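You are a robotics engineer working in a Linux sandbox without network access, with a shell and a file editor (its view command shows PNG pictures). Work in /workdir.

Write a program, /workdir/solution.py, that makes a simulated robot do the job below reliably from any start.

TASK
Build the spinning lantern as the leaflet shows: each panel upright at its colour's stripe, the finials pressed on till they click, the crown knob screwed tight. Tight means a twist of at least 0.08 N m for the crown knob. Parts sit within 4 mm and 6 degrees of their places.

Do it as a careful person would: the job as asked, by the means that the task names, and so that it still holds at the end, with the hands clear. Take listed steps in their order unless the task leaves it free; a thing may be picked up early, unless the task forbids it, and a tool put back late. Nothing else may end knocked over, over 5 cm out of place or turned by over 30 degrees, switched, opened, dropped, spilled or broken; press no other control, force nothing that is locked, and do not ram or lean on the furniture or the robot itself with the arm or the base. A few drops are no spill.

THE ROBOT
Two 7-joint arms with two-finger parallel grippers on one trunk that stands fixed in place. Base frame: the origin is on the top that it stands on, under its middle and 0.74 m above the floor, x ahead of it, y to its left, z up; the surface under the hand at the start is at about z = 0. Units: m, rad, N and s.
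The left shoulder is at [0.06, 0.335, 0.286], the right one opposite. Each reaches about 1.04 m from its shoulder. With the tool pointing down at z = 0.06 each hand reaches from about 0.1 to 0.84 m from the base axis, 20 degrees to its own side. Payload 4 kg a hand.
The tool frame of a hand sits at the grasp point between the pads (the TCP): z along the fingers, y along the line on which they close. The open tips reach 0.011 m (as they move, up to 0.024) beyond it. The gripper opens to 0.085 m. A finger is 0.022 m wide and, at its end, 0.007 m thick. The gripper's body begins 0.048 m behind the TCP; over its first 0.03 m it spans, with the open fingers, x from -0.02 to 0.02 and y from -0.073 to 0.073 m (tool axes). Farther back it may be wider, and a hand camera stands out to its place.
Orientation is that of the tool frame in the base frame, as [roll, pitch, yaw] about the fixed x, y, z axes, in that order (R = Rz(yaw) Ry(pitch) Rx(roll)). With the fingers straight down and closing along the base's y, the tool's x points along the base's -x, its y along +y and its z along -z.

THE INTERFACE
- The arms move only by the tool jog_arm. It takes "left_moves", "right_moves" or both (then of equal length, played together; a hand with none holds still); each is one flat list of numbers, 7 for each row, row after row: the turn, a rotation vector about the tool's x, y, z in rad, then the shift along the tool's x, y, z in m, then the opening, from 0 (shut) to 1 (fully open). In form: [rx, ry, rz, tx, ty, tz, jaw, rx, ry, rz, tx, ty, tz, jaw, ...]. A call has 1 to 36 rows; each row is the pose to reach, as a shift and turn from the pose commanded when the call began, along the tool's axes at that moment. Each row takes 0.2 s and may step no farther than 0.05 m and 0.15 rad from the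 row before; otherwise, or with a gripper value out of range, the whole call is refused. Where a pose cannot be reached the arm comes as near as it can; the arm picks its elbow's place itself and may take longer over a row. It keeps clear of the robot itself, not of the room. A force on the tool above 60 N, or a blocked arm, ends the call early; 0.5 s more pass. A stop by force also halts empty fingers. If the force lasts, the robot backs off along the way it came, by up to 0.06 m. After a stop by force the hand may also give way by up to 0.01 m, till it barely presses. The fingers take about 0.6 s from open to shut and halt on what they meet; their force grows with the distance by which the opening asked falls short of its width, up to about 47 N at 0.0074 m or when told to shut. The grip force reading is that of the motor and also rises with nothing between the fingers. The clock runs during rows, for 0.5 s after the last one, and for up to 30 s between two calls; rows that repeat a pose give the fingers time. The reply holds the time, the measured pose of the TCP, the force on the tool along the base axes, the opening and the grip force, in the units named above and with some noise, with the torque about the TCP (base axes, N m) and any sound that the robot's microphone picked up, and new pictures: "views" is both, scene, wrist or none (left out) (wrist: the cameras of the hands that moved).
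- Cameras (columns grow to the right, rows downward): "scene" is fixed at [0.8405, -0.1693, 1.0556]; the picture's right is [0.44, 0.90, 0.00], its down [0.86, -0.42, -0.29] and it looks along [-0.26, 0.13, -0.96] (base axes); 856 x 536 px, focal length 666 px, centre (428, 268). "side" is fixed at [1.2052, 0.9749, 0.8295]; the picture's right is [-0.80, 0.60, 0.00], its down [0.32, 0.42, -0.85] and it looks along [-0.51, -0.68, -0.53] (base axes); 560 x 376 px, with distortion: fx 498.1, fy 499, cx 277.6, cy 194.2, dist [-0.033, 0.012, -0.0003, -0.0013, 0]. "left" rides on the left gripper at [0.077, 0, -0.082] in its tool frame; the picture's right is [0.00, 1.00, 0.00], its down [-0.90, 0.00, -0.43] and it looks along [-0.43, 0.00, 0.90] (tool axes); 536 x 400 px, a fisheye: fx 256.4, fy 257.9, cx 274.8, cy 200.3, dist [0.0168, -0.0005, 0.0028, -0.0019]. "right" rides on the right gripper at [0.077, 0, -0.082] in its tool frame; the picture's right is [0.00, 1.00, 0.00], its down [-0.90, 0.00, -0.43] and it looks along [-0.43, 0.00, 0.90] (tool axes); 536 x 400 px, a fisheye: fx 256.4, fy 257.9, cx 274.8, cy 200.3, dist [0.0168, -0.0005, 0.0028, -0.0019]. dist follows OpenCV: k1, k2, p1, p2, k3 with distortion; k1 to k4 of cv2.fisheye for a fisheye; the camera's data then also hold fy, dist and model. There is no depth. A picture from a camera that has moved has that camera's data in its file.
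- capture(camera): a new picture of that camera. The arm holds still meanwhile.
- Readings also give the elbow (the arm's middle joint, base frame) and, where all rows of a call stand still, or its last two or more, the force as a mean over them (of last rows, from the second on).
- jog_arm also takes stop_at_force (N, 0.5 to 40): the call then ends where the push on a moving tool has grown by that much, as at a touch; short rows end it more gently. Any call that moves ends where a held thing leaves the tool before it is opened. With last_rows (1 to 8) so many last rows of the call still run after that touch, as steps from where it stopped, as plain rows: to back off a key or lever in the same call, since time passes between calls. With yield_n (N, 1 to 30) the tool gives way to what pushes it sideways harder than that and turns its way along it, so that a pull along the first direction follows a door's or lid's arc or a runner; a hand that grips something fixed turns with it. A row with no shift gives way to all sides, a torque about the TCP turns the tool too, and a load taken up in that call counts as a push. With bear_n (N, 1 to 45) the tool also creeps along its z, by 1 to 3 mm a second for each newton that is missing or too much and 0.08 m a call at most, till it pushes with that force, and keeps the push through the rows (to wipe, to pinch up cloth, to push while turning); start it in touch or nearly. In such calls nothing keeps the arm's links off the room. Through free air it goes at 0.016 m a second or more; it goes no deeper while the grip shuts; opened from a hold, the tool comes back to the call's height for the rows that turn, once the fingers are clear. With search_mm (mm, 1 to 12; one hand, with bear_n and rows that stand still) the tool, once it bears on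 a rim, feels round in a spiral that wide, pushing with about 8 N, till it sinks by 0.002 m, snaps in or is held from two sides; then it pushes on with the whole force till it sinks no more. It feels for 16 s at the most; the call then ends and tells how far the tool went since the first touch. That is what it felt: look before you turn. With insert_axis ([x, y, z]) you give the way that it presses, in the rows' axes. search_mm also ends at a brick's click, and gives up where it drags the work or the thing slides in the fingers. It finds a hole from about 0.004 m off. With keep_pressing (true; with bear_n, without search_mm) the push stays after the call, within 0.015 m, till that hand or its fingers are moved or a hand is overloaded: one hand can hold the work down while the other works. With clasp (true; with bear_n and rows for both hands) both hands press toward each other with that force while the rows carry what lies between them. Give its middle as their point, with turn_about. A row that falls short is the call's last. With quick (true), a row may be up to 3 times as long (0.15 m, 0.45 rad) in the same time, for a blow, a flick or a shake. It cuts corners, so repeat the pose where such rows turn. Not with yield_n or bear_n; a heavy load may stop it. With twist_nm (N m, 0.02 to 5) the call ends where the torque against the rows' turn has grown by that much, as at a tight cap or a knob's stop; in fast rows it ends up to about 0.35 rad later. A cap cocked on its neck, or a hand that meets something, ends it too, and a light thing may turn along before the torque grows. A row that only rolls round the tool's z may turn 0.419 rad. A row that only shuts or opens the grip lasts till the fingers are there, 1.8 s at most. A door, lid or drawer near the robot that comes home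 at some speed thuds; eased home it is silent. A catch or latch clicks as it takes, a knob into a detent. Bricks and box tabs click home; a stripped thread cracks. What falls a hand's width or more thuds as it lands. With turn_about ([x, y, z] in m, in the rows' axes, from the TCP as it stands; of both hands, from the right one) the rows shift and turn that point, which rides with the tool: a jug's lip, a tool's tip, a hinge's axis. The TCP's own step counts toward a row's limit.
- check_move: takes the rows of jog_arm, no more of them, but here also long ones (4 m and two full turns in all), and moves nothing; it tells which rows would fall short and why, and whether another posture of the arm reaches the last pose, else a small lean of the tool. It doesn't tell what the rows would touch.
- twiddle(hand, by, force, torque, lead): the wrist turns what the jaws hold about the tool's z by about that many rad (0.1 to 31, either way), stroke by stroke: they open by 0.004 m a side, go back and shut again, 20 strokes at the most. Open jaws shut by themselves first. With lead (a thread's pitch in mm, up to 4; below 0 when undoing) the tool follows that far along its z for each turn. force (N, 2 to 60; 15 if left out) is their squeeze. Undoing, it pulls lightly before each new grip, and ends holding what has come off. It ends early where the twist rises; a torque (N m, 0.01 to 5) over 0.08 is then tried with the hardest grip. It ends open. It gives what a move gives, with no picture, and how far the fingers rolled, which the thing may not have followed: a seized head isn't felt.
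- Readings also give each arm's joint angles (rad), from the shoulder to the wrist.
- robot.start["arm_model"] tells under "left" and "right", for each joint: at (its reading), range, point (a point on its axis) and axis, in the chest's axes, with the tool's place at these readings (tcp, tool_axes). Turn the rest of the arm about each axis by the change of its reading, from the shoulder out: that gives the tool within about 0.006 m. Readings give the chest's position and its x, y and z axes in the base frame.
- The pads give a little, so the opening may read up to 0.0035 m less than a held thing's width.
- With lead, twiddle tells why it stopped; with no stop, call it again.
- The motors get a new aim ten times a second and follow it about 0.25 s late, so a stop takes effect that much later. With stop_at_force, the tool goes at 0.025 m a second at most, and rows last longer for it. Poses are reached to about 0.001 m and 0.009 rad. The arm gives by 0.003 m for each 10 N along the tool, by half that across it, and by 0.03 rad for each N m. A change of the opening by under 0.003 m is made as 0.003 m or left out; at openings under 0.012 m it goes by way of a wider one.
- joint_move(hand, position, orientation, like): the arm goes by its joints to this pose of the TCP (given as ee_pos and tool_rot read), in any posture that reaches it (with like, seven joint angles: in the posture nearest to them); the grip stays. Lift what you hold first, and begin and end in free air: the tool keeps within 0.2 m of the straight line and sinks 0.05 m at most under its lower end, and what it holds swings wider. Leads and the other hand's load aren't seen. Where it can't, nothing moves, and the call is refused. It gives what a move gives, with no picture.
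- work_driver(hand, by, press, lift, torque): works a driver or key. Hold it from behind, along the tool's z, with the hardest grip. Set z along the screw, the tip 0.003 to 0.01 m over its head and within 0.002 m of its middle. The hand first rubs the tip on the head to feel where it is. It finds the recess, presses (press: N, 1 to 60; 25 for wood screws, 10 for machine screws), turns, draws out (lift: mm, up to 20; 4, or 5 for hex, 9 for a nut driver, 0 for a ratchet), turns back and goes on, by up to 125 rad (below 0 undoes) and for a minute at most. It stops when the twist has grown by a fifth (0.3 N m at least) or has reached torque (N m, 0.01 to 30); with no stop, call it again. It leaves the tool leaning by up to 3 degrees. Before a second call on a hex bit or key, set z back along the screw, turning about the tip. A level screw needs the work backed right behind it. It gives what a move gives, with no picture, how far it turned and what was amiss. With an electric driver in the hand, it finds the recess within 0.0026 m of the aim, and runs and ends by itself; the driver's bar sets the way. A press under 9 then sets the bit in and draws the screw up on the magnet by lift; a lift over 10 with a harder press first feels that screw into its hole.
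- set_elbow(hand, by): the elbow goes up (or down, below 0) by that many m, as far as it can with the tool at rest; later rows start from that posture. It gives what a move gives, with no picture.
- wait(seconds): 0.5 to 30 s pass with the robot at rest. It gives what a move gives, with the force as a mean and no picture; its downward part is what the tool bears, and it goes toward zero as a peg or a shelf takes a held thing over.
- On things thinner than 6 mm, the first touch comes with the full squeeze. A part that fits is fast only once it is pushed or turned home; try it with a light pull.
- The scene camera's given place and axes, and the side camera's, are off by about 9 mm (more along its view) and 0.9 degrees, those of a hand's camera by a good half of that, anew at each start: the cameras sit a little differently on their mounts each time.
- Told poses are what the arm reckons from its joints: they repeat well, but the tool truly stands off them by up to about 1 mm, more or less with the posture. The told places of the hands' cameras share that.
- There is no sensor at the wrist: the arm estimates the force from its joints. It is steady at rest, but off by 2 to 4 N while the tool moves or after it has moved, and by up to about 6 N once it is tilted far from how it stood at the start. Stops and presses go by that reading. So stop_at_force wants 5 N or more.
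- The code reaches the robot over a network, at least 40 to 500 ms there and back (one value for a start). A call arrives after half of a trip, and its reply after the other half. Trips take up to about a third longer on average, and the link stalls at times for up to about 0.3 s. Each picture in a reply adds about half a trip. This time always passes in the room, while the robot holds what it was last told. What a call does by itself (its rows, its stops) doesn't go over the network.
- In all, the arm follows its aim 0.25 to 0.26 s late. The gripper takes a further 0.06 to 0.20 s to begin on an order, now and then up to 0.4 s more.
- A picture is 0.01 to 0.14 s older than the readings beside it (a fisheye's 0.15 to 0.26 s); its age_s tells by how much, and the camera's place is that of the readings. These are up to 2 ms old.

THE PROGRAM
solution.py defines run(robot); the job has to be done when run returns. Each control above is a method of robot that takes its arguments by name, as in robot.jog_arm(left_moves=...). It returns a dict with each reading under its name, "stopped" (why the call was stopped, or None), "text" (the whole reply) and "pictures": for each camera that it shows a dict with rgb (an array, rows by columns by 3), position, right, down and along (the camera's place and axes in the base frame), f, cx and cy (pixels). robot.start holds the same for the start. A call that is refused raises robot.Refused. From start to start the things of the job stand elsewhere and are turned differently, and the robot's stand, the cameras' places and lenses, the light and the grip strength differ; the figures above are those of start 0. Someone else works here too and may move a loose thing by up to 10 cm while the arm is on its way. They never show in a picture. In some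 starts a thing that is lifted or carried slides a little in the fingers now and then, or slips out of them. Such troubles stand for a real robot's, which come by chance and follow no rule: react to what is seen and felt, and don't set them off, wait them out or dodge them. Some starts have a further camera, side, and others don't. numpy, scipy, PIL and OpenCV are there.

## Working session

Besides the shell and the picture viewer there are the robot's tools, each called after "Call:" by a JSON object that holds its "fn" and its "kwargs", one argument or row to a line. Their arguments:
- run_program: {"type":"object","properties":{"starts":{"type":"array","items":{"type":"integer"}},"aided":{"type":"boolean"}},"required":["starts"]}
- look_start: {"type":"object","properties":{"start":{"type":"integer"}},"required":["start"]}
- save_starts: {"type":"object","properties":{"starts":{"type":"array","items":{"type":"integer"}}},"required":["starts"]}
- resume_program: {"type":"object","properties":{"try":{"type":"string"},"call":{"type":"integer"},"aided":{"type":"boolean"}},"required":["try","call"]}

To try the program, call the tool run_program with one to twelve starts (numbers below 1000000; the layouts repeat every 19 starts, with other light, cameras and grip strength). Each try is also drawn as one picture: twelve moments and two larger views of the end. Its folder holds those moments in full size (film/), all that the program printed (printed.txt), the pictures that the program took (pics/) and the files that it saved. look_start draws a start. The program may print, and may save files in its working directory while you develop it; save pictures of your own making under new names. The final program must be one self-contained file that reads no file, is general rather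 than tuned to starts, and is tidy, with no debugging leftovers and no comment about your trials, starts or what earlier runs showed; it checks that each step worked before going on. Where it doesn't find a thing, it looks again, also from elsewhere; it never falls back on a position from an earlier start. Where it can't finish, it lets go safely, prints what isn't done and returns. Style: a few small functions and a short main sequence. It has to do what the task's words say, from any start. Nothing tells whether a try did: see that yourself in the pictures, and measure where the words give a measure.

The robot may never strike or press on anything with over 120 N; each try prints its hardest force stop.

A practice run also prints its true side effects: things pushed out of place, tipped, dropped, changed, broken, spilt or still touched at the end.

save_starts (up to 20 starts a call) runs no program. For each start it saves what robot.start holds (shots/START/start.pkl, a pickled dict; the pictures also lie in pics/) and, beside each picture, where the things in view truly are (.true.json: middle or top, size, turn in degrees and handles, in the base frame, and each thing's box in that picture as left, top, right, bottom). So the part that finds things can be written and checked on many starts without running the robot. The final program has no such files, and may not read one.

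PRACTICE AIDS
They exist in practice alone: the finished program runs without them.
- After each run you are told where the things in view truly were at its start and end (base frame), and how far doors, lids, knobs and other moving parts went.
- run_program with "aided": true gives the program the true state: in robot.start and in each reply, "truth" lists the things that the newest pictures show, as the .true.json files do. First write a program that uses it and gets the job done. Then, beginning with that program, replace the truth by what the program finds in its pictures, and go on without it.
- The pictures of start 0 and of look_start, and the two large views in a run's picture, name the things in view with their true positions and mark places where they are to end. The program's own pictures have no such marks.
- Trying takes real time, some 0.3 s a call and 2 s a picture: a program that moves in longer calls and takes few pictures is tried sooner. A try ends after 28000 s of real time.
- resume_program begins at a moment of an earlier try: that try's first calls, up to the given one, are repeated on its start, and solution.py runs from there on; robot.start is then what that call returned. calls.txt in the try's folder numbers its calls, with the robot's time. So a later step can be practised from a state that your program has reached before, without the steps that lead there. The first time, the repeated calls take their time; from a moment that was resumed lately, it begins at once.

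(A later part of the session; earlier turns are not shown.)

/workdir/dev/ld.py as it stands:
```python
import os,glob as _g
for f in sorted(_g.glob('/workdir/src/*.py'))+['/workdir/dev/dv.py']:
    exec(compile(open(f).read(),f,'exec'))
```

Call:
{"fn": "resume_program", "kwargs": {
  "try": "016_start46",
  "call": 289
}}

```text
start 46: the program ran to its end; ended at 712 s after 55 calls; force stops 0; side effects: none; picture: runs/021_start46/film.png
truly, at the start (base frame, m): lantern plinth middle [0.513, 0.113, 0.013], turned -86.0 degrees; battery tea light middle [0.678, -0.061, 0.019], turned -95.0 degrees; battery tea light middle [0.69, -0.174, 0.019], turned -96.0 degrees; lantern spindle middle [0.565, 0.27, 0.068], turned 90.0 degrees; picture drum middle [0.644, 0.002, 0.02], turned 96.0 degrees; vane wheel middle [0.523, -0.085, 0.018], turned 88.0 degrees; grooved post middle [0.669, 0.27, 0.082], turned 90.0 degrees; grooved post middle [0.617, 0.27, 0.082], turned 90.0 degrees; grooved post middle [0.513, 0.27, 0.082], turned 90.0 degrees; grooved post middle [0.461, 0.27, 0.082], turned 90.0 degrees; red lantern panel middle [0.65, -0.225, 0.061], turned 90.0 degrees; yellow lantern panel middle [0.592, -0.225, 0.061], turned 90.0 degrees; green lantern panel middle [0.534, -0.225, 0.061], turned 90.0 degrees; blue lantern panel middle [0.476, -0.225, 0.061], turned 90.0 degrees; roof frame middle [0.488, 0.456, 0.023], turned 19.0 degrees; corner finial middle [0.652, 0.332, 0.016], turned 1.0 degrees
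truly, at the end (base frame, m): lantern plinth middle [0.513, 0.113, 0.013], turned -86.0 degrees; battery tea light middle [0.515, 0.085, 0.029], turned -78.0 degrees; battery tea light middle [0.512, 0.14, 0.029], turned 93.0 degrees; picture drum middle [0.514, 0.112, 0.091], turned 96.0 degrees; vane wheel middle [0.513, 0.113, 0.121], turned 71.0 degrees; grooved post middle [0.455, 0.164, 0.081], turned 93.0 degrees; grooved post middle [0.572, 0.061, 0.081], turned 93.0 degrees; grooved post middle [0.565, 0.171, 0.081], turned 94.0 degrees; grooved post middle [0.462, 0.054, 0.081], turned 94.0 degrees; red lantern panel middle [0.458, 0.109, 0.079], turned -86.0 degrees; yellow lantern panel middle [0.517, 0.058, 0.079], turned 4.0 degrees; green lantern panel middle [0.569, 0.117, 0.079], turned -87.0 degrees; blue lantern panel middle [0.51, 0.168, 0.079], turned -176.0 degrees; roof frame middle [0.488, 0.456, 0.023], turned 19.0 degrees; corner finial middle [0.652, 0.328, 0.016], turned -90.0 degrees; corner finial middle [0.67, 0.378, 0.019], turned 90.0 degrees
mounted
```

Call:
{"fn": "resume_program", "kwargs": {
  "try": "014_start36",
  "call": 229
}}

```text
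start 36: the program ran to its end; ended at 545 s after 53 calls; force stops 0; side effects: none; picture: runs/022_start36/film.png
truly, at the start (base frame, m): lantern plinth middle [0.498, -0.002, 0.013], turned 90.0 degrees; battery tea light middle [0.693, -0.253, 0.019], turned -31.0 degrees; battery tea light middle [0.675, -0.162, 0.019], turned 0.0 degrees; lantern spindle middle [0.572, 0.164, 0.068], turned 94.0 degrees; picture drum middle [0.587, -0.19, 0.028], turned 90.0 degrees; vane wheel middle [0.448, -0.142, 0.018], turned -159.0 degrees; grooved post middle [0.676, 0.172, 0.082], turned 94.0 degrees; grooved post middle [0.624, 0.168, 0.082], turned 94.0 degrees; grooved post middle [0.521, 0.161, 0.082], turned 94.0 degrees; grooved post middle [0.469, 0.157, 0.082], turned 94.0 degrees; red lantern panel middle [0.65, -0.325, 0.061], turned 90.0 degrees; yellow lantern panel middle [0.592, -0.325, 0.061], turned 90.0 degrees; green lantern panel middle [0.534, -0.325, 0.061], turned 90.0 degrees; blue lantern panel middle [0.476, -0.325, 0.061], turned 90.0 degrees; roof frame middle [0.486, 0.347, 0.023], turned -73.0 degrees; corner finial middle [0.669, 0.214, 0.016], turned -173.0 degrees
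truly, at the end (base frame, m): lantern plinth middle [0.498, -0.002, 0.013], turned 90.0 degrees; battery tea light middle [0.498, -0.03, 0.029], turned -56.0 degrees; battery tea light middle [0.497, 0.026, 0.029], turned 14.0 degrees; lantern spindle middle [0.498, -0.001, 0.068], turned -162.0 degrees; picture drum middle [0.498, -0.001, 0.091], turned 115.0 degrees; vane wheel middle [0.498, -0.002, 0.121], turned -156.0 degrees; grooved post middle [0.442, 0.053, 0.081], turned 91.0 degrees; grooved post middle [0.443, -0.057, 0.081], turned -1.0 degrees; grooved post middle [0.553, -0.056, 0.081], turned 91.0 degrees; grooved post middle [0.552, 0.054, 0.081], turned 90.0 degrees; red lantern panel middle [0.656, -0.3, 0.061], turned 85.0 degrees; yellow lantern panel middle [0.598, -0.295, 0.061], turned 85.0 degrees; green lantern panel middle [0.545, -0.29, 0.06], turned 85.0 degrees; blue lantern panel middle [0.498, -0.057, 0.079], turned -179.0 degrees; roof frame middle [0.486, 0.347, 0.023], turned -73.0 degrees; corner finial middle [0.67, 0.21, 0.016], turned -82.0 degrees
mounted
```

Call:
{"fn": "resume_program", "kwargs": {
  "try": "014_start23",
  "call": 262
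}}

```text
start 23: the program ran to its end; ended at 823 s after 119 calls; force stops 0; side effects: none; picture: runs/023_start23/film.png
truly, at the start (base frame, m): lantern plinth middle [0.502, 0.002, 0.013], turned 179.0 degrees; battery tea light middle [0.681, -0.216, 0.019], turned -13.0 degrees; battery tea light middle [0.693, -0.388, 0.019], turned -105.0 degrees; lantern spindle middle [0.563, 0.162, 0.068], turned 97.0 degrees; picture drum middle [0.637, -0.044, 0.02], turned -147.0 degrees; vane wheel middle [0.487, -0.19, 0.018], turned 90.0 degrees; grooved post middle [0.666, 0.174, 0.082], turned 97.0 degrees; grooved post middle [0.615, 0.168, 0.082], turned 97.0 degrees; grooved post middle [0.511, 0.156, 0.082], turned 97.0 degrees; grooved post middle [0.46, 0.15, 0.082], turned 97.0 degrees; red lantern panel middle [0.65, -0.325, 0.061], turned 90.0 degrees; yellow lantern panel middle [0.592, -0.325, 0.061], turned 90.0 degrees; green lantern panel middle [0.534, -0.325, 0.061], turned 90.0 degrees; blue lantern panel middle [0.476, -0.325, 0.061], turned 90.0 degrees; roof frame middle [0.491, 0.299, 0.023], turned 97.0 degrees; corner finial middle [0.639, 0.234, 0.016], turned -116.0 degrees
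truly, at the end (base frame, m): lantern plinth middle [0.492, 0.043, 0.013], turned -176.0 degrees; battery tea light middle [0.464, 0.042, 0.029], turned 8.0 degrees; battery tea light middle [0.52, 0.046, 0.029], turned -40.0 degrees; lantern spindle middle [0.492, 0.047, 0.068], turned 19.0 degrees; picture drum middle [0.492, 0.049, 0.091], turned -125.0 degrees; vane wheel middle [0.491, 0.051, 0.121], turned 105.0 degrees; grooved post middle [0.551, -0.008, 0.081], turned 94.0 degrees; grooved post middle [0.434, 0.094, 0.081], turned 94.0 degrees; grooved post middle [0.441, -0.016, 0.081], turned -177.0 degrees; grooved post middle [0.543, 0.102, 0.081], turned 94.0 degrees; red lantern panel middle [0.65, -0.325, 0.061], turned 90.0 degrees; yellow lantern panel middle [0.592, -0.325, 0.061], turned 90.0 degrees; green lantern panel middle [0.496, -0.012, 0.079], turned -176.0 degrees; blue lantern panel middle [0.547, 0.048, 0.079], turned -86.0 degrees; roof frame middle [0.492, 0.3, 0.023], turned 97.0 degrees; corner finial middle [0.635, 0.236, 0.016], turned 150.0 degrees
mounted
```

Call:
{"fn": "resume_program", "kwargs": {
  "try": "012_start22",
  "call": 193
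}}

```text
start 22: the program ran to its end; ended at 1245 s after 313 calls; force stops 0; side effects: none; picture: runs/024_start22/film.png
truly, at the start (base frame, m): lantern plinth middle [0.555, 0.004, 0.013], turned 25.0 degrees; battery tea light middle [0.678, -0.187, 0.019], turned -101.0 degrees; battery tea light middle [0.705, -0.293, 0.016], turned 168.0 degrees; lantern spindle middle [0.565, 0.17, 0.068], turned 90.0 degrees; picture drum middle [0.581, -0.187, 0.028], turned 94.0 degrees; vane wheel middle [0.476, -0.166, 0.018], turned -178.0 degrees; grooved post middle [0.669, 0.17, 0.082], turned 90.0 degrees; grooved post middle [0.617, 0.17, 0.082], turned 90.0 degrees; grooved post middle [0.513, 0.17, 0.082], turned 90.0 degrees; grooved post middle [0.461, 0.17, 0.082], turned 90.0 degrees; red lantern panel middle [0.653, -0.317, 0.061], turned 94.0 degrees; yellow lantern panel middle [0.595, -0.321, 0.061], turned 94.0 degrees; green lantern panel middle [0.537, -0.325, 0.061], turned 94.0 degrees; blue lantern panel middle [0.479, -0.328, 0.061], turned 94.0 degrees; roof frame middle [0.503, 0.294, 0.023], turned 63.0 degrees; corner finial middle [0.67, 0.23, 0.019], turned 90.0 degrees
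truly, at the end (base frame, m): lantern plinth middle [0.558, 0.012, 0.013], turned 24.0 degrees; battery tea light middle [0.583, 0.023, 0.029], turned -77.0 degrees; battery tea light middle [0.533, -0.001, 0.029], turned -174.0 degrees; lantern spindle middle [0.558, 0.012, 0.068], turned 13.0 degrees; picture drum middle [0.558, 0.012, 0.091], turned 122.0 degrees; vane wheel middle [0.558, 0.012, 0.121], turned -135.0 degrees; grooved post middle [0.63, -0.016, 0.081], turned 24.0 degrees; grooved post middle [0.531, -0.061, 0.081], turned 25.0 degrees; grooved post middle [0.585, 0.084, 0.081], turned 24.0 degrees; grooved post middle [0.485, 0.039, 0.081], turned 25.0 degrees; red lantern panel middle [0.655, -0.317, 0.061], turned 93.0 degrees; yellow lantern panel middle [0.597, -0.321, 0.061], turned 93.0 degrees; green lantern panel middle [0.539, -0.324, 0.061], turned 93.0 degrees; blue lantern panel middle [0.665, -0.139, 0.01], turned 116.0 degrees; roof frame middle [0.503, 0.294, 0.023], turned 63.0 degrees; corner finial middle [0.67, 0.23, 0.019], turned 90.0 degrees
Not done: the blue panel could not be picked up
```

```bash
cd /workdir; for r in 021_start46 022_start36 023_start23 024_start22; do echo == $r; grep -v "^    [rl] #\|^  view\|^  fit\|TEXT\|tumbled\|offsets\|in hand" runs/$r/log.txt | sed 's/hold \[[^]]*\]//; s/goal False//' | cut -c1-150 | head -60; done
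```

```text
== 021_start46
CASE 016_start46 571.8
found red panel [539.5 10.6 28.3 | 27.0 87.1 28.6] 0
STEP 12 red panel call 287 cpu 23 wall 41
PICK red panel left cost 4.92 grip [-7.2 28.0 82.5 | 108.5 -32.2 108.5] open 51 own 2.4  at [539.5 10.6 29.7 | 27.0 87.1 28.6] 
HANDOVER to right cost 0.50 grip [-0.0 -18.1 87.0 | 122.0 -122.0 10.7] hand [520.3 106.0 224.1 | 51.2 -50.4 79.5]
   fitting cost 0.18
   height -0.2 lateral [-0.1432  0.8999]
END wall 263
== 022_start36
CASE 014_start36 415.8
found blue panel [424.1 -322.8 30.0 | -0.2 89.9 -0.4] 0
STEP 9 blue panel call 230 cpu 22 wall 604
PICK blue panel right cost 4.48 grip [-13.9 42.4 22.5 | 108.5 -32.2 108.5] open 34 own 2.6  at [424.1 -322.8 30.0 | -0.2 89.9 -0.4] 
HANDOVER to left cost 0.44 grip [-0.0 -18.1 87.0 | 122.0 -122.0 10.7] hand [519.1 108.3 197.4 | -49.6 -49.4 -79.7]
   fitting cost 0.18
   height -0.2 lateral [ 0.9156 -0.2619]
END wall 818
== 023_start23
CASE 014_start23 570.6
  ! not confirmed
found green panel [489.3 -113.5 0.1 | -22.0 -31.8 -67.5] 0
STEP 10 green panel call 267 cpu 19 wall 837
PICK green panel right cost 2.56 grip [12.7 30.0 113.3 | -104.1 -104.1 37.9] open 17 own 1.7  at [489.3 -113.5 1.0 | -22.0 -31.8 -67.5] 
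  ! grab failed
PICK green panel right cost 6.57 grip [12.7 30.0 113.3 | -104.1 -104.1 37.9] open 17 own 1.7  at [489.4 -113.5 1.0 | -22.0 -31.7 -67.6] 
  ! grab failed
PICK green panel right cost 10.57 grip [12.7 30.0 113.3 | -104.1 -104.1 37.9] open 17 own 1.7  at [489.3 -113.5 1.0 | -22.0 -31.7 -67.4] 
  ! grab failed
PICK green panel right cost 11.34 grip [-0.0 30.0 104.4 | -127.3 127.3 0.0] open 15 own 0.6  at [489.3 -113.2 0.9 | -22.0 -31.6 -67.4] 
  ! grab failed
PICK green panel right cost 10.91 grip [7.2 30.0 84.0 | -92.8 -92.8 50.4] open 51 own 1.7  at [489.3 -113.4 1.0 | -22.1 -31.8 -67.5] 
  ! grab failed
PICK green panel right cost 14.56 grip [12.7 30.0 113.3 | -104.1 -104.1 37.9] open 17 own 1.7  at [489.4 -113.3 1.0 | -22.0 -31.7 -67.5] 
  ! grab failed
PICK green panel right cost 15.33 grip [-0.0 30.0 104.4 | -127.3 127.3 0.0] open 15 own 0.6  at [489.4 -113.3 1.0 | -22.1 -31.7 -67.5] 
  ! grab failed
PICK green panel right cost 14.91 grip [7.2 30.0 84.0 | -92.8 -92.8 50.4] open 51 own 1.7  at [489.4 -113.3 1.0 | -22.0 -31.8 -67.6] 
  ! grab failed
PICK green panel right cost 18.56 grip [12.7 30.0 113.3 | -104.1 -104.1 37.9] open 17 own 1.7  at [489.3 -113.5 1.0 | -22.1 -31.8 -67.6] 
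  ! grab failed
PICK green panel right cost 18.91 grip [7.2 30.0 84.0 | -92.8 -92.8 50.4] open 51 own 1.7  at [489.3 -113.5 1.0 | -22.1 -31.8 -67.6] 
  ! grab failed
PICK green panel right cost 19.18 grip [7.0 0.0 96.1 | -104.1 -104.1 37.9] open 31 own 0.8  at [489.4 -113.7 1.0 | -22.2 -31.9 -67.6] 
   fitting cost 0.02
  ! lantern not seen ('[492.3 43.4 -0.0 | -0.0 0.0 -175.9]', 0.6442483499746486, 442)
   height -6.6 lateral [-0.0483 -0.228 ]
END wall 1263
== 024_start22
CASE 012_start22 376.8
found blue panel [487.6 -67.0 92.5 | 89.7 -126.8 22.9] 0
STEP 9 blue panel call 193 cpu 18 wall 551
PICK blue panel right cost 2.75 grip [7.0 30.0 -7.6 | 19.6 -19.6 -88.4] open 15 own 2.5  at [487.6 -67.0 93.2 | 89.7 -126.8 22.9] 
HANDOVER to left cost 0.82 grip [-0.0 -18.1 94.0 | 122.0 -122.0 10.7] hand [519.8 120.0 181.5 | -72.5 -70.5 -69.8]
   fitting cost 0.17
   height 108.3 lateral [ 0.9001 -0.4924]
  ! caught; now height 111.4
   height 109.9 lateral [0.3785 0.012 ]
  ! caught; now height 112.8
   height 112.4 lateral [ 1.7309 -0.3417]
  ! caught; now height 113.2
   height 112.7 lateral [-0.1045 -0.4333]
  ! caught; now height 113.2
   height 112.8 lateral [1.0625 1.1201]
  ! caught; now height 113.1
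   height 111.6 lateral [-0.3977 -1.2547]
  ! caught; now height 112.7
   height 113.0 lateral [0.3168 1.372 ]
  ! caught; now height 114.1
   height 106.6 lateral [ 0.937  -1.0043]
  ! caught; now height 110.5
   height 104.3 lateral [2.4159 0.6981]
  ! caught; now height 107.7
   height 114.1 lateral [-0.9331 -0.9449]
  ! caught; now height 115.1
   height 114.3 lateral [0.2222 2.452 ]
  ! caught; now height 112.6
   height 114.0 lateral [ 0.8474 -1.9244]
  ! caught; now height 111.6
   height 114.9 lateral [-1.3794  1.0339]
  ! caught; now height 112.6
   height 112.6 lateral [ 2.4837 -1.1233]
  ! caught; now height 111.1
  ! put back
   stood at 4.2
PICK blue panel right cost 0.35 grip [0.0 18.1 87.0 | -122.0 122.0 10.7] open 15 own 0.1  at [579.0 -158.1 10.2 | 2.5 0.8 24.0] goal [506.8 -11.3 26.0
  ! not sighted
found blue panel [482.6 -205.2 10.3 | -20.8 88.9 20.4] 0
PICK blue panel right cost 21.91 grip [-7.2 28.0 52.5 | 108.5 -32.2 108.5] open 51 own 2.1  at [482.6 -205.2 10.9 | -20.8 88.9 20.4] 
DRAG right cost 21.57 [125.   0.  -0.]
found blue panel [604.5 -204.8 10.1 | -114.2 -27.4 -111.6] 0
PICK blue panel right cost 21.92 grip [7.2 -28.0 52.5 | -25.9 -87.3 -25.9] open 51 own 2.1  at [604.5 -204.8 12.6 | -114.2 -27.4 -111.6] 
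DRAG right cost 19.54 [17.6777 17.6777 -0.    ]
found blue panel [625.3 -185.7 9.6 | -113.1 -27.6 -112.1] 0
PICK blue panel right cost 20.30 grip [18.0 52.5 82.5 | 25.9 -87.3 25.9] open 21 own 3.4  at [625.3 -185.7 11.2 | -113.1 -27.6 -112.1] 
DRAG right cost 15.34 [-17.6777  17.6777  -0.    ]
found blue panel [608.0 -165.6 10.9 | -113.6 -27.2 -112.6] 0
PICK blue panel right cost 13.98 grip [18.0 52.5 82.5 | 25.9 -87.3 25.9] open 21 own 3.4  at [608.0 -165.6 11.4 | -113.6 -27.2 -112.6] 
DRAG right cost 19.72 [ 17.6777 -17.6777  -0.    ]
found blue panel [627.9 -184.8 9.6 | -113.5 -27.2 -111.9] 0
PICK blue panel right cost 21.91 grip [7.2 -28.0 52.5 | -25.9 -87.3 -25.9] open 51 own 2.1  at [627.9 -184.8 11.5 | -113.5 -27.2 -111.9] 
DRAG right cost 15.17 [-17.6777  17.6777  -0.    ]
found blue panel [609.4 -165.1 10.7 | -21.2 89.3 19.7] 0
PICK blue panel right cost 16.15 grip [-18.7 -54.3 82.5 | -108.5 -32.2 -108.5] open 19 own 3.9  at [609.4 -165.1 12.3 | -21.2 89.3 19.7] 
DRAG right cost 15.18 [  0. -25.  -0.]
found blue panel [610.6 -192.6 10.8 | -114.3 -27.1 -111.6] 0
PICK blue panel right cost 20.68 grip [18.0 52.5 82.5 | 25.9 -87.3 25.9] open 21 own 3.4  at [610.6 -192.6 12.6 | -114.3 -27.1 -111.6] 
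DRAG right cost 14.80 [-0. 25. -0.]
found blue panel [610.9 -164.6 10.6 | -21.0 88.9 19.8] 0
```

```bash
cd /workdir; grep -n "" runs/023_start23/log.txt | grep -v "  view\|TEXT\|tumbled" | sed 's/q6.*sw/sw/; s/{.stopped in.*//' | awk '/PICK/{n++} (n==1||n>=11)' | cut -c1-200 | head -60
```

```text
34:PICK green panel right cost 2.56 grip [12.7 30.0 113.3 | -104.1 -104.1 37.9] open 17 own 1.7 hold [0.0 30.0 120.4 | 127.3 127.3 -0.0] at [489.3 -113.5 1.0 | -22.0 -31.8 -67.5] goal False
35:    r #268 play6  t 608.4 p [ 0.4978 -0.0497  0.1738] err [0.2 0.0 0.0 | 0.1 0.1 -0.0] gap 0.018 0.1 F [-1.7 -1.6 -1.4] sw -0.11 tw -0.2  
37:  fit sight green panel v80 sup 0.86/155 d [0.0 0.4 -0.1 | -0.1 0.2 -0.1] at [489.7 -113.4 0.9 | -21.9 -31.6 -67.6]
38:  fit both green panel v80 sup 0.84/663 d [-0.2 0.1 -0.4 | -0.0 0.1 -0.1] at [489.4 -113.5 0.6 | -22.0 -31.7 -67.6]
39:    r #270 play2  t 610.4 p [ 0.4987 -0.0514  0.1737] err [0.3 -0.4 0.1 | -0.0 0.1 0.0] gap 0.018 0.1 F [-1.9 -2.1 -0.8] sw -0.11 tw -0.2  
40:    r #271 play16 {'stop_at_force': 8} t 613.4 p [ 0.5001 -0.0527  0.1385] err [1.1 1.3 0.1 | 0.1 0.1 0.1] gap 0.018 0.1 F [-0.3 -1.3  2.1] sw -0.11 tw -0.1 TOUCH row 11 
41:  ! grab failed
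42:    r #272 play1  t 614.4 p [ 0.4988 -0.0524  0.1384] err [0.0 0.6 0.2 | 0.1 0.1 0.1] gap 0.018 0.1 F [-0.3 -1.7  2.1] sw -0.11 tw -0.1  
43:    r #273 play2  t 615.7 p [ 0.4986 -0.0521  0.1478] err [-0.1 0.2 0.8 | -0.0 0.0 0.1] gap 0.018 0.0 F [-0.6 -0.5 -0.3] sw -0.11 tw -0.1  
147:PICK green panel right cost 19.18 grip [7.0 0.0 96.1 | -104.1 -104.1 37.9] open 31 own 0.8 hold [0.0 0.0 104.4 | 127.3 127.3 -0.0] at [489.4 -113.7 1.0 | -22.2 -31.9 -67.6] goal False
148:    r #341 play7  t 748.9 p [ 0.4722 -0.0649  0.1899] err [0.6 -0.2 -0.8 | 0.0 0.1 0.2] gap 0.0307 0.1 F [-1.2 -0.5 -0.7] sw 0.05 tw -0.2  
150:  fit sight green panel v90 sup 0.93/191 d [-0.0 0.6 -0.2 | -0.0 0.2 -0.1] at [489.9 -113.6 0.8 | -22.1 -31.7 -67.7]
151:  fit both green panel v90 sup 0.87/659 d [-0.6 -0.0 -0.9 | -0.0 -0.0 0.0] at [489.3 -113.7 -0.1 | -22.3 -31.9 -67.6]
152:    r #343 play2  t 750.9 p [ 0.4723 -0.0684  0.1896] err [-0.5 0.3 -0.3 | 0.2 0.0 0.2] gap 0.0307 0.0 F [-1.3 -0.8 -0.3] sw 0.05 tw -0.2  
153:    r #344 play22 {'stop_at_force': 8} t 756.2 p [ 0.4718 -0.0652  0.0823] err [0.1 0.0 0.0 | 0.2 -0.1 0.2] gap 0.0307 0.1 F [-0.2 -0.5 -1.1] sw 0.04 tw -0.1  
155:    r #346 play1  t 758.0 p [ 0.4765 -0.0685  0.0972] err [-0.0 -0.0 0.0 | 0.0 0.0 0.0] gap 0.0112 46.9 F [-3.3 -9.2 24.7] sw 0.06 tw -0.2  
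158:    r #348 play25  t 764.4 p [ 0.4693 -0.0637  0.1777] err [0.0 0.0 0.0 | 0.0 0.0 -0.0] gap 0.0028 41.7 F [-1.7 -1.  -1.5] sw 0.03 tw -0.1  
160:    r #349 play15  t 769.6 p [0.5108 0.0089 0.2965] err [-0.1 -0.0 1.0 | 0.0 0.0 0.1] gap 0.0028 41.7 F [-1.5 -0.5 -1. ] sw -0.10 tw 0.8  
161:    r #350 play5  t 771.4 p [0.5197 0.024  0.2818] err [-1.0 -0.3 0.3 | -0.1 0.0 0.1] gap 0.0028 41.7 F [-0.5 -0.8 -0.7] sw -0.15 tw 1.1  
162:    l #351 play10  t 774.4 p [0.3583 0.2615 0.3555] err [0.4 0.1 -0.2 | -0.1 -0.1 -0.2] gap 0.0291 0.0 F [-0.9  0.1  1.1] sw 0.00 tw -0.7  
163:    l #352 play9  t 777.0 p [0.3772 0.1635 0.351 ] err [0.0 -0.9 -0.3 | -0.2 -0.0 -0.2] gap 0.0291 0.0 F [-0.8  0.1  1.7] sw 0.00 tw -1.6  
166:  fit shown green panel v93 sup 0.59/197 d [0.2 4.3 12.3 | 0.4 0.0 -0.2] at [520.1 51.3 178.1 | 14.7 -0.1 -0.3]
167:  fit shown green panel v94 sup 0.59/197 d [0.2 4.3 12.3 | 0.4 0.0 -0.2] at [520.1 51.3 178.1 | 14.7 -0.1 -0.3]
168:   in hand change [3.7 0.2 -12.3 | 0.0 0.4 0.2]
169:   fitting cost 0.02
170:    r #355 play10  t 785.7 p [ 0.4867 -0.0227  0.3038] err [-0.1 -0.1 -0.2 | -0.3 -0.1 -0.2] gap 0.0028 41.0 F [ 0.2 -1.4 -0.7] sw 0.02 tw -0.0  
171:    r #356 play8  t 788.2 p [ 0.4664 -0.0521  0.299 ] err [0.3 -0.2 0.3 | -0.2 -0.1 -0.1] gap 0.0028 42.1 F [-1.2 -3.3 -1.4] sw 0.10 tw -0.6  
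172:    l #357 play11  t 791.4 p [0.4196 0.1587 0.2901] err [0.4 -1.4 -0.3 | -0.1 -0.2 -0.2] gap 0.0291 0.1 F [-2.9 -0.7  0.8] sw -0.01 tw -0.7  
173:    l #358 play11  t 794.5 p [0.4651 0.1534 0.2228] err [0.9 -0.8 -0.7 | 0.1 -0.2 -0.1] gap 0.0291 0.0 F [-2.8 -1.6  0. ] sw -0.07 tw -0.2  
175:  fit lantern plinth v95 sup 0.08/496 d [-0.2 -1.0 0.1 | 0.0 0.0 -1.3] at [502.7 2.8 -0.0 | 0.0 0.0 177.4]
177:  fit lantern plinth v96 sup 0.13/623 d [2.3 1.6 0.1 | 0.0 0.0 -2.3] at [500.1 0.3 0.0 | 0.0 -0.0 176.3]
178:  ! lantern not seen ('[492.3 43.4 -0.0 | -0.0 0.0 -175.9]', 0.6442483499746486, 442)
179:  fit load green panel v95 sup 0.76/159 d [0.3 0.7 1.5 | -0.5 -0.1 -0.1] at [467.0 -53.0 193.5 | -0.7 0.3 -91.3]
180:  fit load green panel v96 sup 0.76/159 d [0.3 0.7 1.5 | -0.5 -0.1 -0.1] at [467.0 -53.0 193.5 | -0.7 0.3 -91.3]
181:   in hand change [1.5 0.2 -1.5 | -0.1 -0.5 0.1] first 0.75
182:  fit host post v95 sup 0.79/134 d [-0.0 0.1 -0.0 | -0.2 -0.1 -0.1] at [550.9 -7.5 9.8 | -0.1 0.3 -175.9]
183:  fit host post v96 sup 0.79/134 d [-0.0 0.1 -0.0 | -0.2 -0.1 -0.1] at [550.9 -7.5 9.8 | -0.1 0.3 -175.9]
184:  fit host post v95 sup 0.87/113 d [-0.2 -0.0 -0.0 | -0.2 -0.3 0.2] at [440.8 -15.3 10.0 | -0.5 0.2 -175.8]
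185:  fit host post v96 sup 0.87/113 d [-0.2 -0.0 -0.0 | -0.2 -0.3 0.2] at [440.8 -15.3 10.0 | -0.5 0.2 -175.8]
186:   offsets [[0.2, -0.5, -0.0], [1.1, -0.3, -0.0]]
187:    r #361 play8  t 800.6 p [ 0.4946 -0.0113  0.2586] err [-0.6 -0.3 -0.5 | -0.1 -0.1 0.0] gap 0.0028 41.4 F [-1.7 -0.8 -0.5] sw 0.10 tw -0.6  
188:    r #362 play36 {'stop_at_force': 8} t 808.7 p [ 0.4944 -0.0113  0.1259] err [-0.2 0.1 0.4 | -0.1 -0.1 0.0] gap 0.0028 41.2 F [-0.5 -1.8 -1.5] sw 0.09 tw -0.6  
189:    r #363 play1 {'stop_at_force': 8} t 809.9 p [ 0.4945 -0.0114  0.125 ] err [-0.1 0.2 -0.4 | -0.1 -0.1 0.0] gap 0.0028 41.8 F [-1.5 -2.3 -0.6] sw 0.09 tw -0.6  
190:   height -6.6 lateral [-0.0483 -0.228 ]
191:    r #364 play2  t 811.1 p [ 0.495  -0.0121  0.1251] err [0.4 0.2 -0.5 | -0.1 -0.1 0.0] gap 0.0028 41.5 F [-2.2 -1.5 -1.6] sw 0.09 tw -0.6  
192:    r #365 play1  t 812.9 p [ 0.4951 -0.012   0.1251] err [0.4 0.0 -0.3 | -0.1 -0.1 0.0] gap 0.0121 0.1 F [-1.9 -1.8 -2. ] sw 0.09 tw -0.6  
193:    r #366 play6  t 815.0 p [ 0.4946 -0.0146  0.174 ] err [-0.3 0.6 -0.2 | -0.1 -0.0 0.0] gap 0.0121 0.1 F [-1.  -1.7 -1.1] sw 0.09 tw -0.6  
195:  fit lantern plinth v97 sup 0.66/820 d [-0.5 0.3 0.0 | -0.0 0.0 -0.0] at [492.8 43.1 -0.0 | 0.0 0.1 -176.0]
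197:  fit lantern plinth v98 sup 0.71/698 d [0.4 -0.2 -0.0 | 0.0 -0.0 0.1] at [492.4 43.3 -0.0 | -0.0 0.0 -175.9]
198:  fit placed green panel v97 sup 0.79/289 d [0.3 0.1 -0.1 | 0.0 0.0 0.1] at [496.3 -11.7 25.9 | 0.1 -0.0 -85.9]
199:  fit placed green panel v98 sup 0.79/289 d [0.3 0.1 -0.1 | 0.0 0.0 0.1] at [496.3 -11.7 25.9 | 0.1 -0.0 -85.9]
200:    r #369 play13  t 820.2 p [ 0.3392 -0.3599  0.3601] err [-0.8 -0.1 -0.1 | 0.2 0.1 0.1] gap 0.0121 0.1 F [-1.6 -0.7 -1.9] sw -0.05 tw 0.1  
201:    l #370 play10  t 823.1 p [0.3391 0.3597 0.3601] err [-0.9 0.3 -0.1 | -0.3 0.2 -0.5] gap 0.0291 0.1 F [-1.5 -1.6  0.8] sw 0.04 tw -0.1  
202:END wall 1263
```

```bash
cd /workdir; grep -v "  view\|TEXT\|tumbled" runs/024_start22/log.txt | sed 's/q6.*sw/sw/; s/{.stopped in.*//' | awk '/HANDOVER/{n++} (n>=1)' | grep -v "play[0-9]*  t" | cut -c1-170 | head -42;  grep "shown" runs/024_start22/log.txt | cut -c1-170
```

```text
HANDOVER to left cost 0.82 grip [-0.0 -18.1 94.0 | 122.0 -122.0 10.7] hand [519.8 120.0 181.5 | -72.5 -70.5 -69.8]
    l #214 play14 {'stop_at_force': 8} t 452.3 p [0.5199 0.1197 0.1816] err [-0.1 0.1 0.3 | 0.2 0.0 -0.2] gap 0.0192 0.0 F [-1.2  2.8 -2. ] sw 0.13 tw 0.3  
   fitting cost 0.17
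  fit lantern plinth v71 sup 0.72/402 d [5.5 5.6 0.4 | -0.0 -0.0 -0.5] at [558.0 11.0 -0.0 | 0.0 -0.0 24.2]
  fit lantern plinth v72 sup 0.83/424 d [-0.0 0.1 -0.0 | 0.0 -0.0 0.3] at [557.9 11.0 -0.1 | 0.0 -0.0 24.5]
  fit load blue panel v71 sup 0.54/146 d [0.0 -1.5 -1.6 | -1.2 -0.1 -0.1] at [491.9 10.4 241.0 | -1.5 -0.3 24.8]
  fit load blue panel v72 sup 0.54/146 d [0.0 -1.5 -1.6 | -1.2 -0.1 -0.1] at [491.9 10.4 241.0 | -1.5 -0.3 24.8]
   in hand change [-0.2 0.1 1.1 | 0.1 1.2 0.1] first 0.54
  fit host post v71 sup 0.66/101 d [0.3 0.1 0.0 | -0.1 0.1 0.1] at [530.2 -61.8 10.0 | -0.2 0.0 24.4]
  fit host post v72 sup 0.66/101 d [0.3 0.1 0.0 | -0.1 0.1 0.1] at [530.2 -61.8 10.0 | -0.2 0.0 24.4]
  fit host post v71 sup 0.88/85 d [-0.1 0.0 -0.0 | -0.1 -0.1 0.5] at [485.5 37.9 10.2 | -0.0 -0.2 24.8]
  fit host post v72 sup 0.88/85 d [-0.1 0.0 -0.0 | -0.1 -0.1 0.5] at [485.5 37.9 10.2 | -0.0 -0.2 24.8]
   offsets [[0.2, 0.6, 0.0], [-0.5, -0.0, -0.0]]
    l #229 play35 {'stop_at_force': 8} t 482.0 p [ 0.5164 -0.0289  0.2294] err [1.1 -0.6 0.1 | 0.1 -0.0 0.0] gap 0.0028 31.3 F [-0.3  0.9  0.6] sw 0.21 tw -0.5 TOUCH row 
   height 108.3 lateral [ 0.9001 -0.4924]
  fit lantern plinth v73 sup 0.65/450 d [0.1 0.1 -0.1 | 0.0 0.0 -0.0] at [558.0 11.1 -0.1 | 0.0 -0.0 24.1]
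  fit lantern plinth v74 sup 0.84/383 d [-0.4 -0.2 0.1 | -0.0 -0.0 0.3] at [557.8 10.8 -0.1 | 0.0 -0.0 24.5]
  fit load blue panel v73 sup 0.53/224 d [-1.7 -3.3 2.8 | -0.5 -0.5 0.7] at [508.7 -15.5 137.1 | -0.3 -0.7 24.8]
  fit load blue panel v74 sup 0.53/224 d [-1.7 -3.3 2.8 | -0.5 -0.5 0.7] at [508.7 -15.5 137.1 | -0.3 -0.7 24.8]
   in hand change [2.6 2.1 -2.9 | 0.5 0.5 -0.7] first 0.45
  ! caught; now height 111.4
  fit lantern plinth v75 sup 0.73/452 d [0.1 0.5 0.1 | -0.0 -0.0 -0.0] at [557.9 11.6 -0.0 | 0.0 -0.0 24.1]
  fit lantern plinth v76 sup 0.83/427 d [-0.4 -0.7 -0.0 | -0.0 0.0 0.4] at [557.8 10.8 -0.1 | 0.0 -0.0 24.5]
  fit load blue panel v75 sup 0.49/189 d [-1.5 -3.8 1.7 | -0.8 0.7 -1.1] at [493.9 16.8 195.7 | -0.7 0.5 23.2]
  fit load blue panel v76 sup 0.49/189 d [-1.5 -3.8 1.7 | -0.8 0.7 -1.1] at [493.9 16.8 195.7 | -0.7 0.5 23.2]
   in hand change [2.8 0.8 -1.9 | -0.7 0.8 1.1] first 0.47
  fit host post v75 sup 0.73/106 d [0.3 -0.1 0.0 | -0.1 0.1 -0.0] at [530.1 -61.2 10.0 | -0.1 0.1 24.2]
  fit host post v76 sup 0.73/106 d [0.3 -0.1 0.0 | -0.1 0.1 -0.0] at [530.1 -61.2 10.0 | -0.1 0.1 24.2]
  fit host post v75 sup 0.76/91 d [-0.1 -0.0 -0.0 | 0.0 -0.2 0.3] at [485.5 38.6 10.2 | 0.1 -0.2 24.6]
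  fit host post v76 sup 0.76/91 d [-0.1 -0.0 -0.0 | 0.0 -0.2 0.3] at [485.5 38.6 10.2 | 0.1 -0.2 24.6]
   offsets [[0.6, 0.4, 0.0], [-0.4, -0.3, -0.0]]
    l #238 play36 {'stop_at_force': 8} t 497.5 p [ 0.5163 -0.0219  0.2262] err [0.2 -0.3 0.1 | 0.1 -0.0 -0.0] gap 0.0028 31.4 F [ 0.1  1.2 -0.6] sw 0.20 tw -0.5 TOUCH row
   height 109.9 lateral [0.3785 0.012 ]
  fit lantern plinth v77 sup 0.67/467 d [-0.3 -0.7 -0.1 | -0.0 0.0 0.2] at [557.9 10.9 -0.2 | 0.0 -0.0 24.3]
  fit lantern plinth v78 sup 0.85/385 d [-0.2 0.0 0.1 | -0.0 0.0 0.2] at [557.8 10.8 -0.1 | 0.0 0.0 24.4]
  fit load blue panel v77 sup 0.59/218 d [-0.5 5.3 3.9 | 3.9 0.3 0.5] at [505.6 -6.1 139.7 | 3.8 1.0 24.6]
  fit load blue panel v78 sup 0.59/218 d [-0.5 5.3 3.9 | 3.9 0.3 0.5] at [505.6 -6.1 139.7 | 3.8 1.0 24.6]
   in hand change [-0.4 0.0 -2.7 | -0.2 -3.9 -0.5] first 0.55
  ! caught; now height 112.8
  fit lantern plinth v79 sup 0.69/455 d [0.3 0.8 0.1 | 0.0 -0.0 -0.1] at [557.9 11.7 -0.1 | 0.0 -0.0 24.2]
  fit lantern plinth v80 sup 0.74/462 d [-1.3 -0.5 0.0 | -0.0 -0.0 0.3] at [556.9 10.7 -0.1 | 0.0 -0.0 24.5]
  fit load blue panel v79 sup 0.54/190 d [0.3 0.7 -1.2 | 0.5 -0.2 -1.1] at [492.5 21.1 199.1 | 0.7 0.1 23.4]
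  fit shown blue panel v67 sup 0.83/259 d [3.8 0.9 -4.8 | -2.3 -2.1 0.1] at [516.5 32.3 219.7 | 2.0 139.2 111.5]
  fit shown blue panel v68 sup 0.83/259 d [3.8 0.9 -4.8 | -2.3 -2.1 0.1] at [516.5 32.3 219.7 | 2.0 139.2 111.5]
```

```bash
cd /workdir; cat dev/show.py | head -30; python3 dev/show.py 300 4 24:22:67:shown 24:22:68:shown 24:22:71:load 24:22:72:load 24:22:73:load 24:22:74:load 23:23:80:sight 23:23:91:raw; grep -c "" runs/024_start22/log.txt; grep "tumbled" runs/024_start22/log.txt | head -2
```

```text
# usage: show.py size cols run:start:view[:label] ...   (label 'raw' = whole picture)
exec(open('/workdir/dev/ld.py').read())
size,cols=int(sys.argv[1]),int(sys.argv[2]); ims=[]; C={}
for a in sys.argv[3:]:
    r,k,n,*lab=a.split(':'); d=rundir(r+':'+k)
    if d not in C: C[d]=runviews(d),(stream(d+'/fits.pkl') if os.path.exists(d+'/fits.pkl') else [])
    V,F=C[d]; v=V[int(n)]
    if lab==['raw']:
        im=cv2.resize(v.rgb.astype(np.uint8)[:,:,::-1],(size,size*400//536),interpolation=cv2.INTER_AREA); cv2.putText(im,a,(3,14),0,.45,(255,0,255),1); ims.append(im); continue
    for f in F:
        if f['n']==int(n) and (not lab or f['label']==lab[0]):
            v.blockers=blk(f); ims.append(overlay(v,[(PARTS[f['part']].solids,f['pose'])],size=size,pad=25,label=f"{k}:{n} {f['label']} {f['part']} {f['support']:.2f}"))
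grid(ims,cols)
624
   tumbled? blue panel [487.6 -67.0 92.5 | 89.7 -126.8 22.9] 0.92 0.78/365
   tumbled? blue panel [482.6 -205.2 10.3 | -20.8 88.9 20.4] 0.82 0.69/480
```

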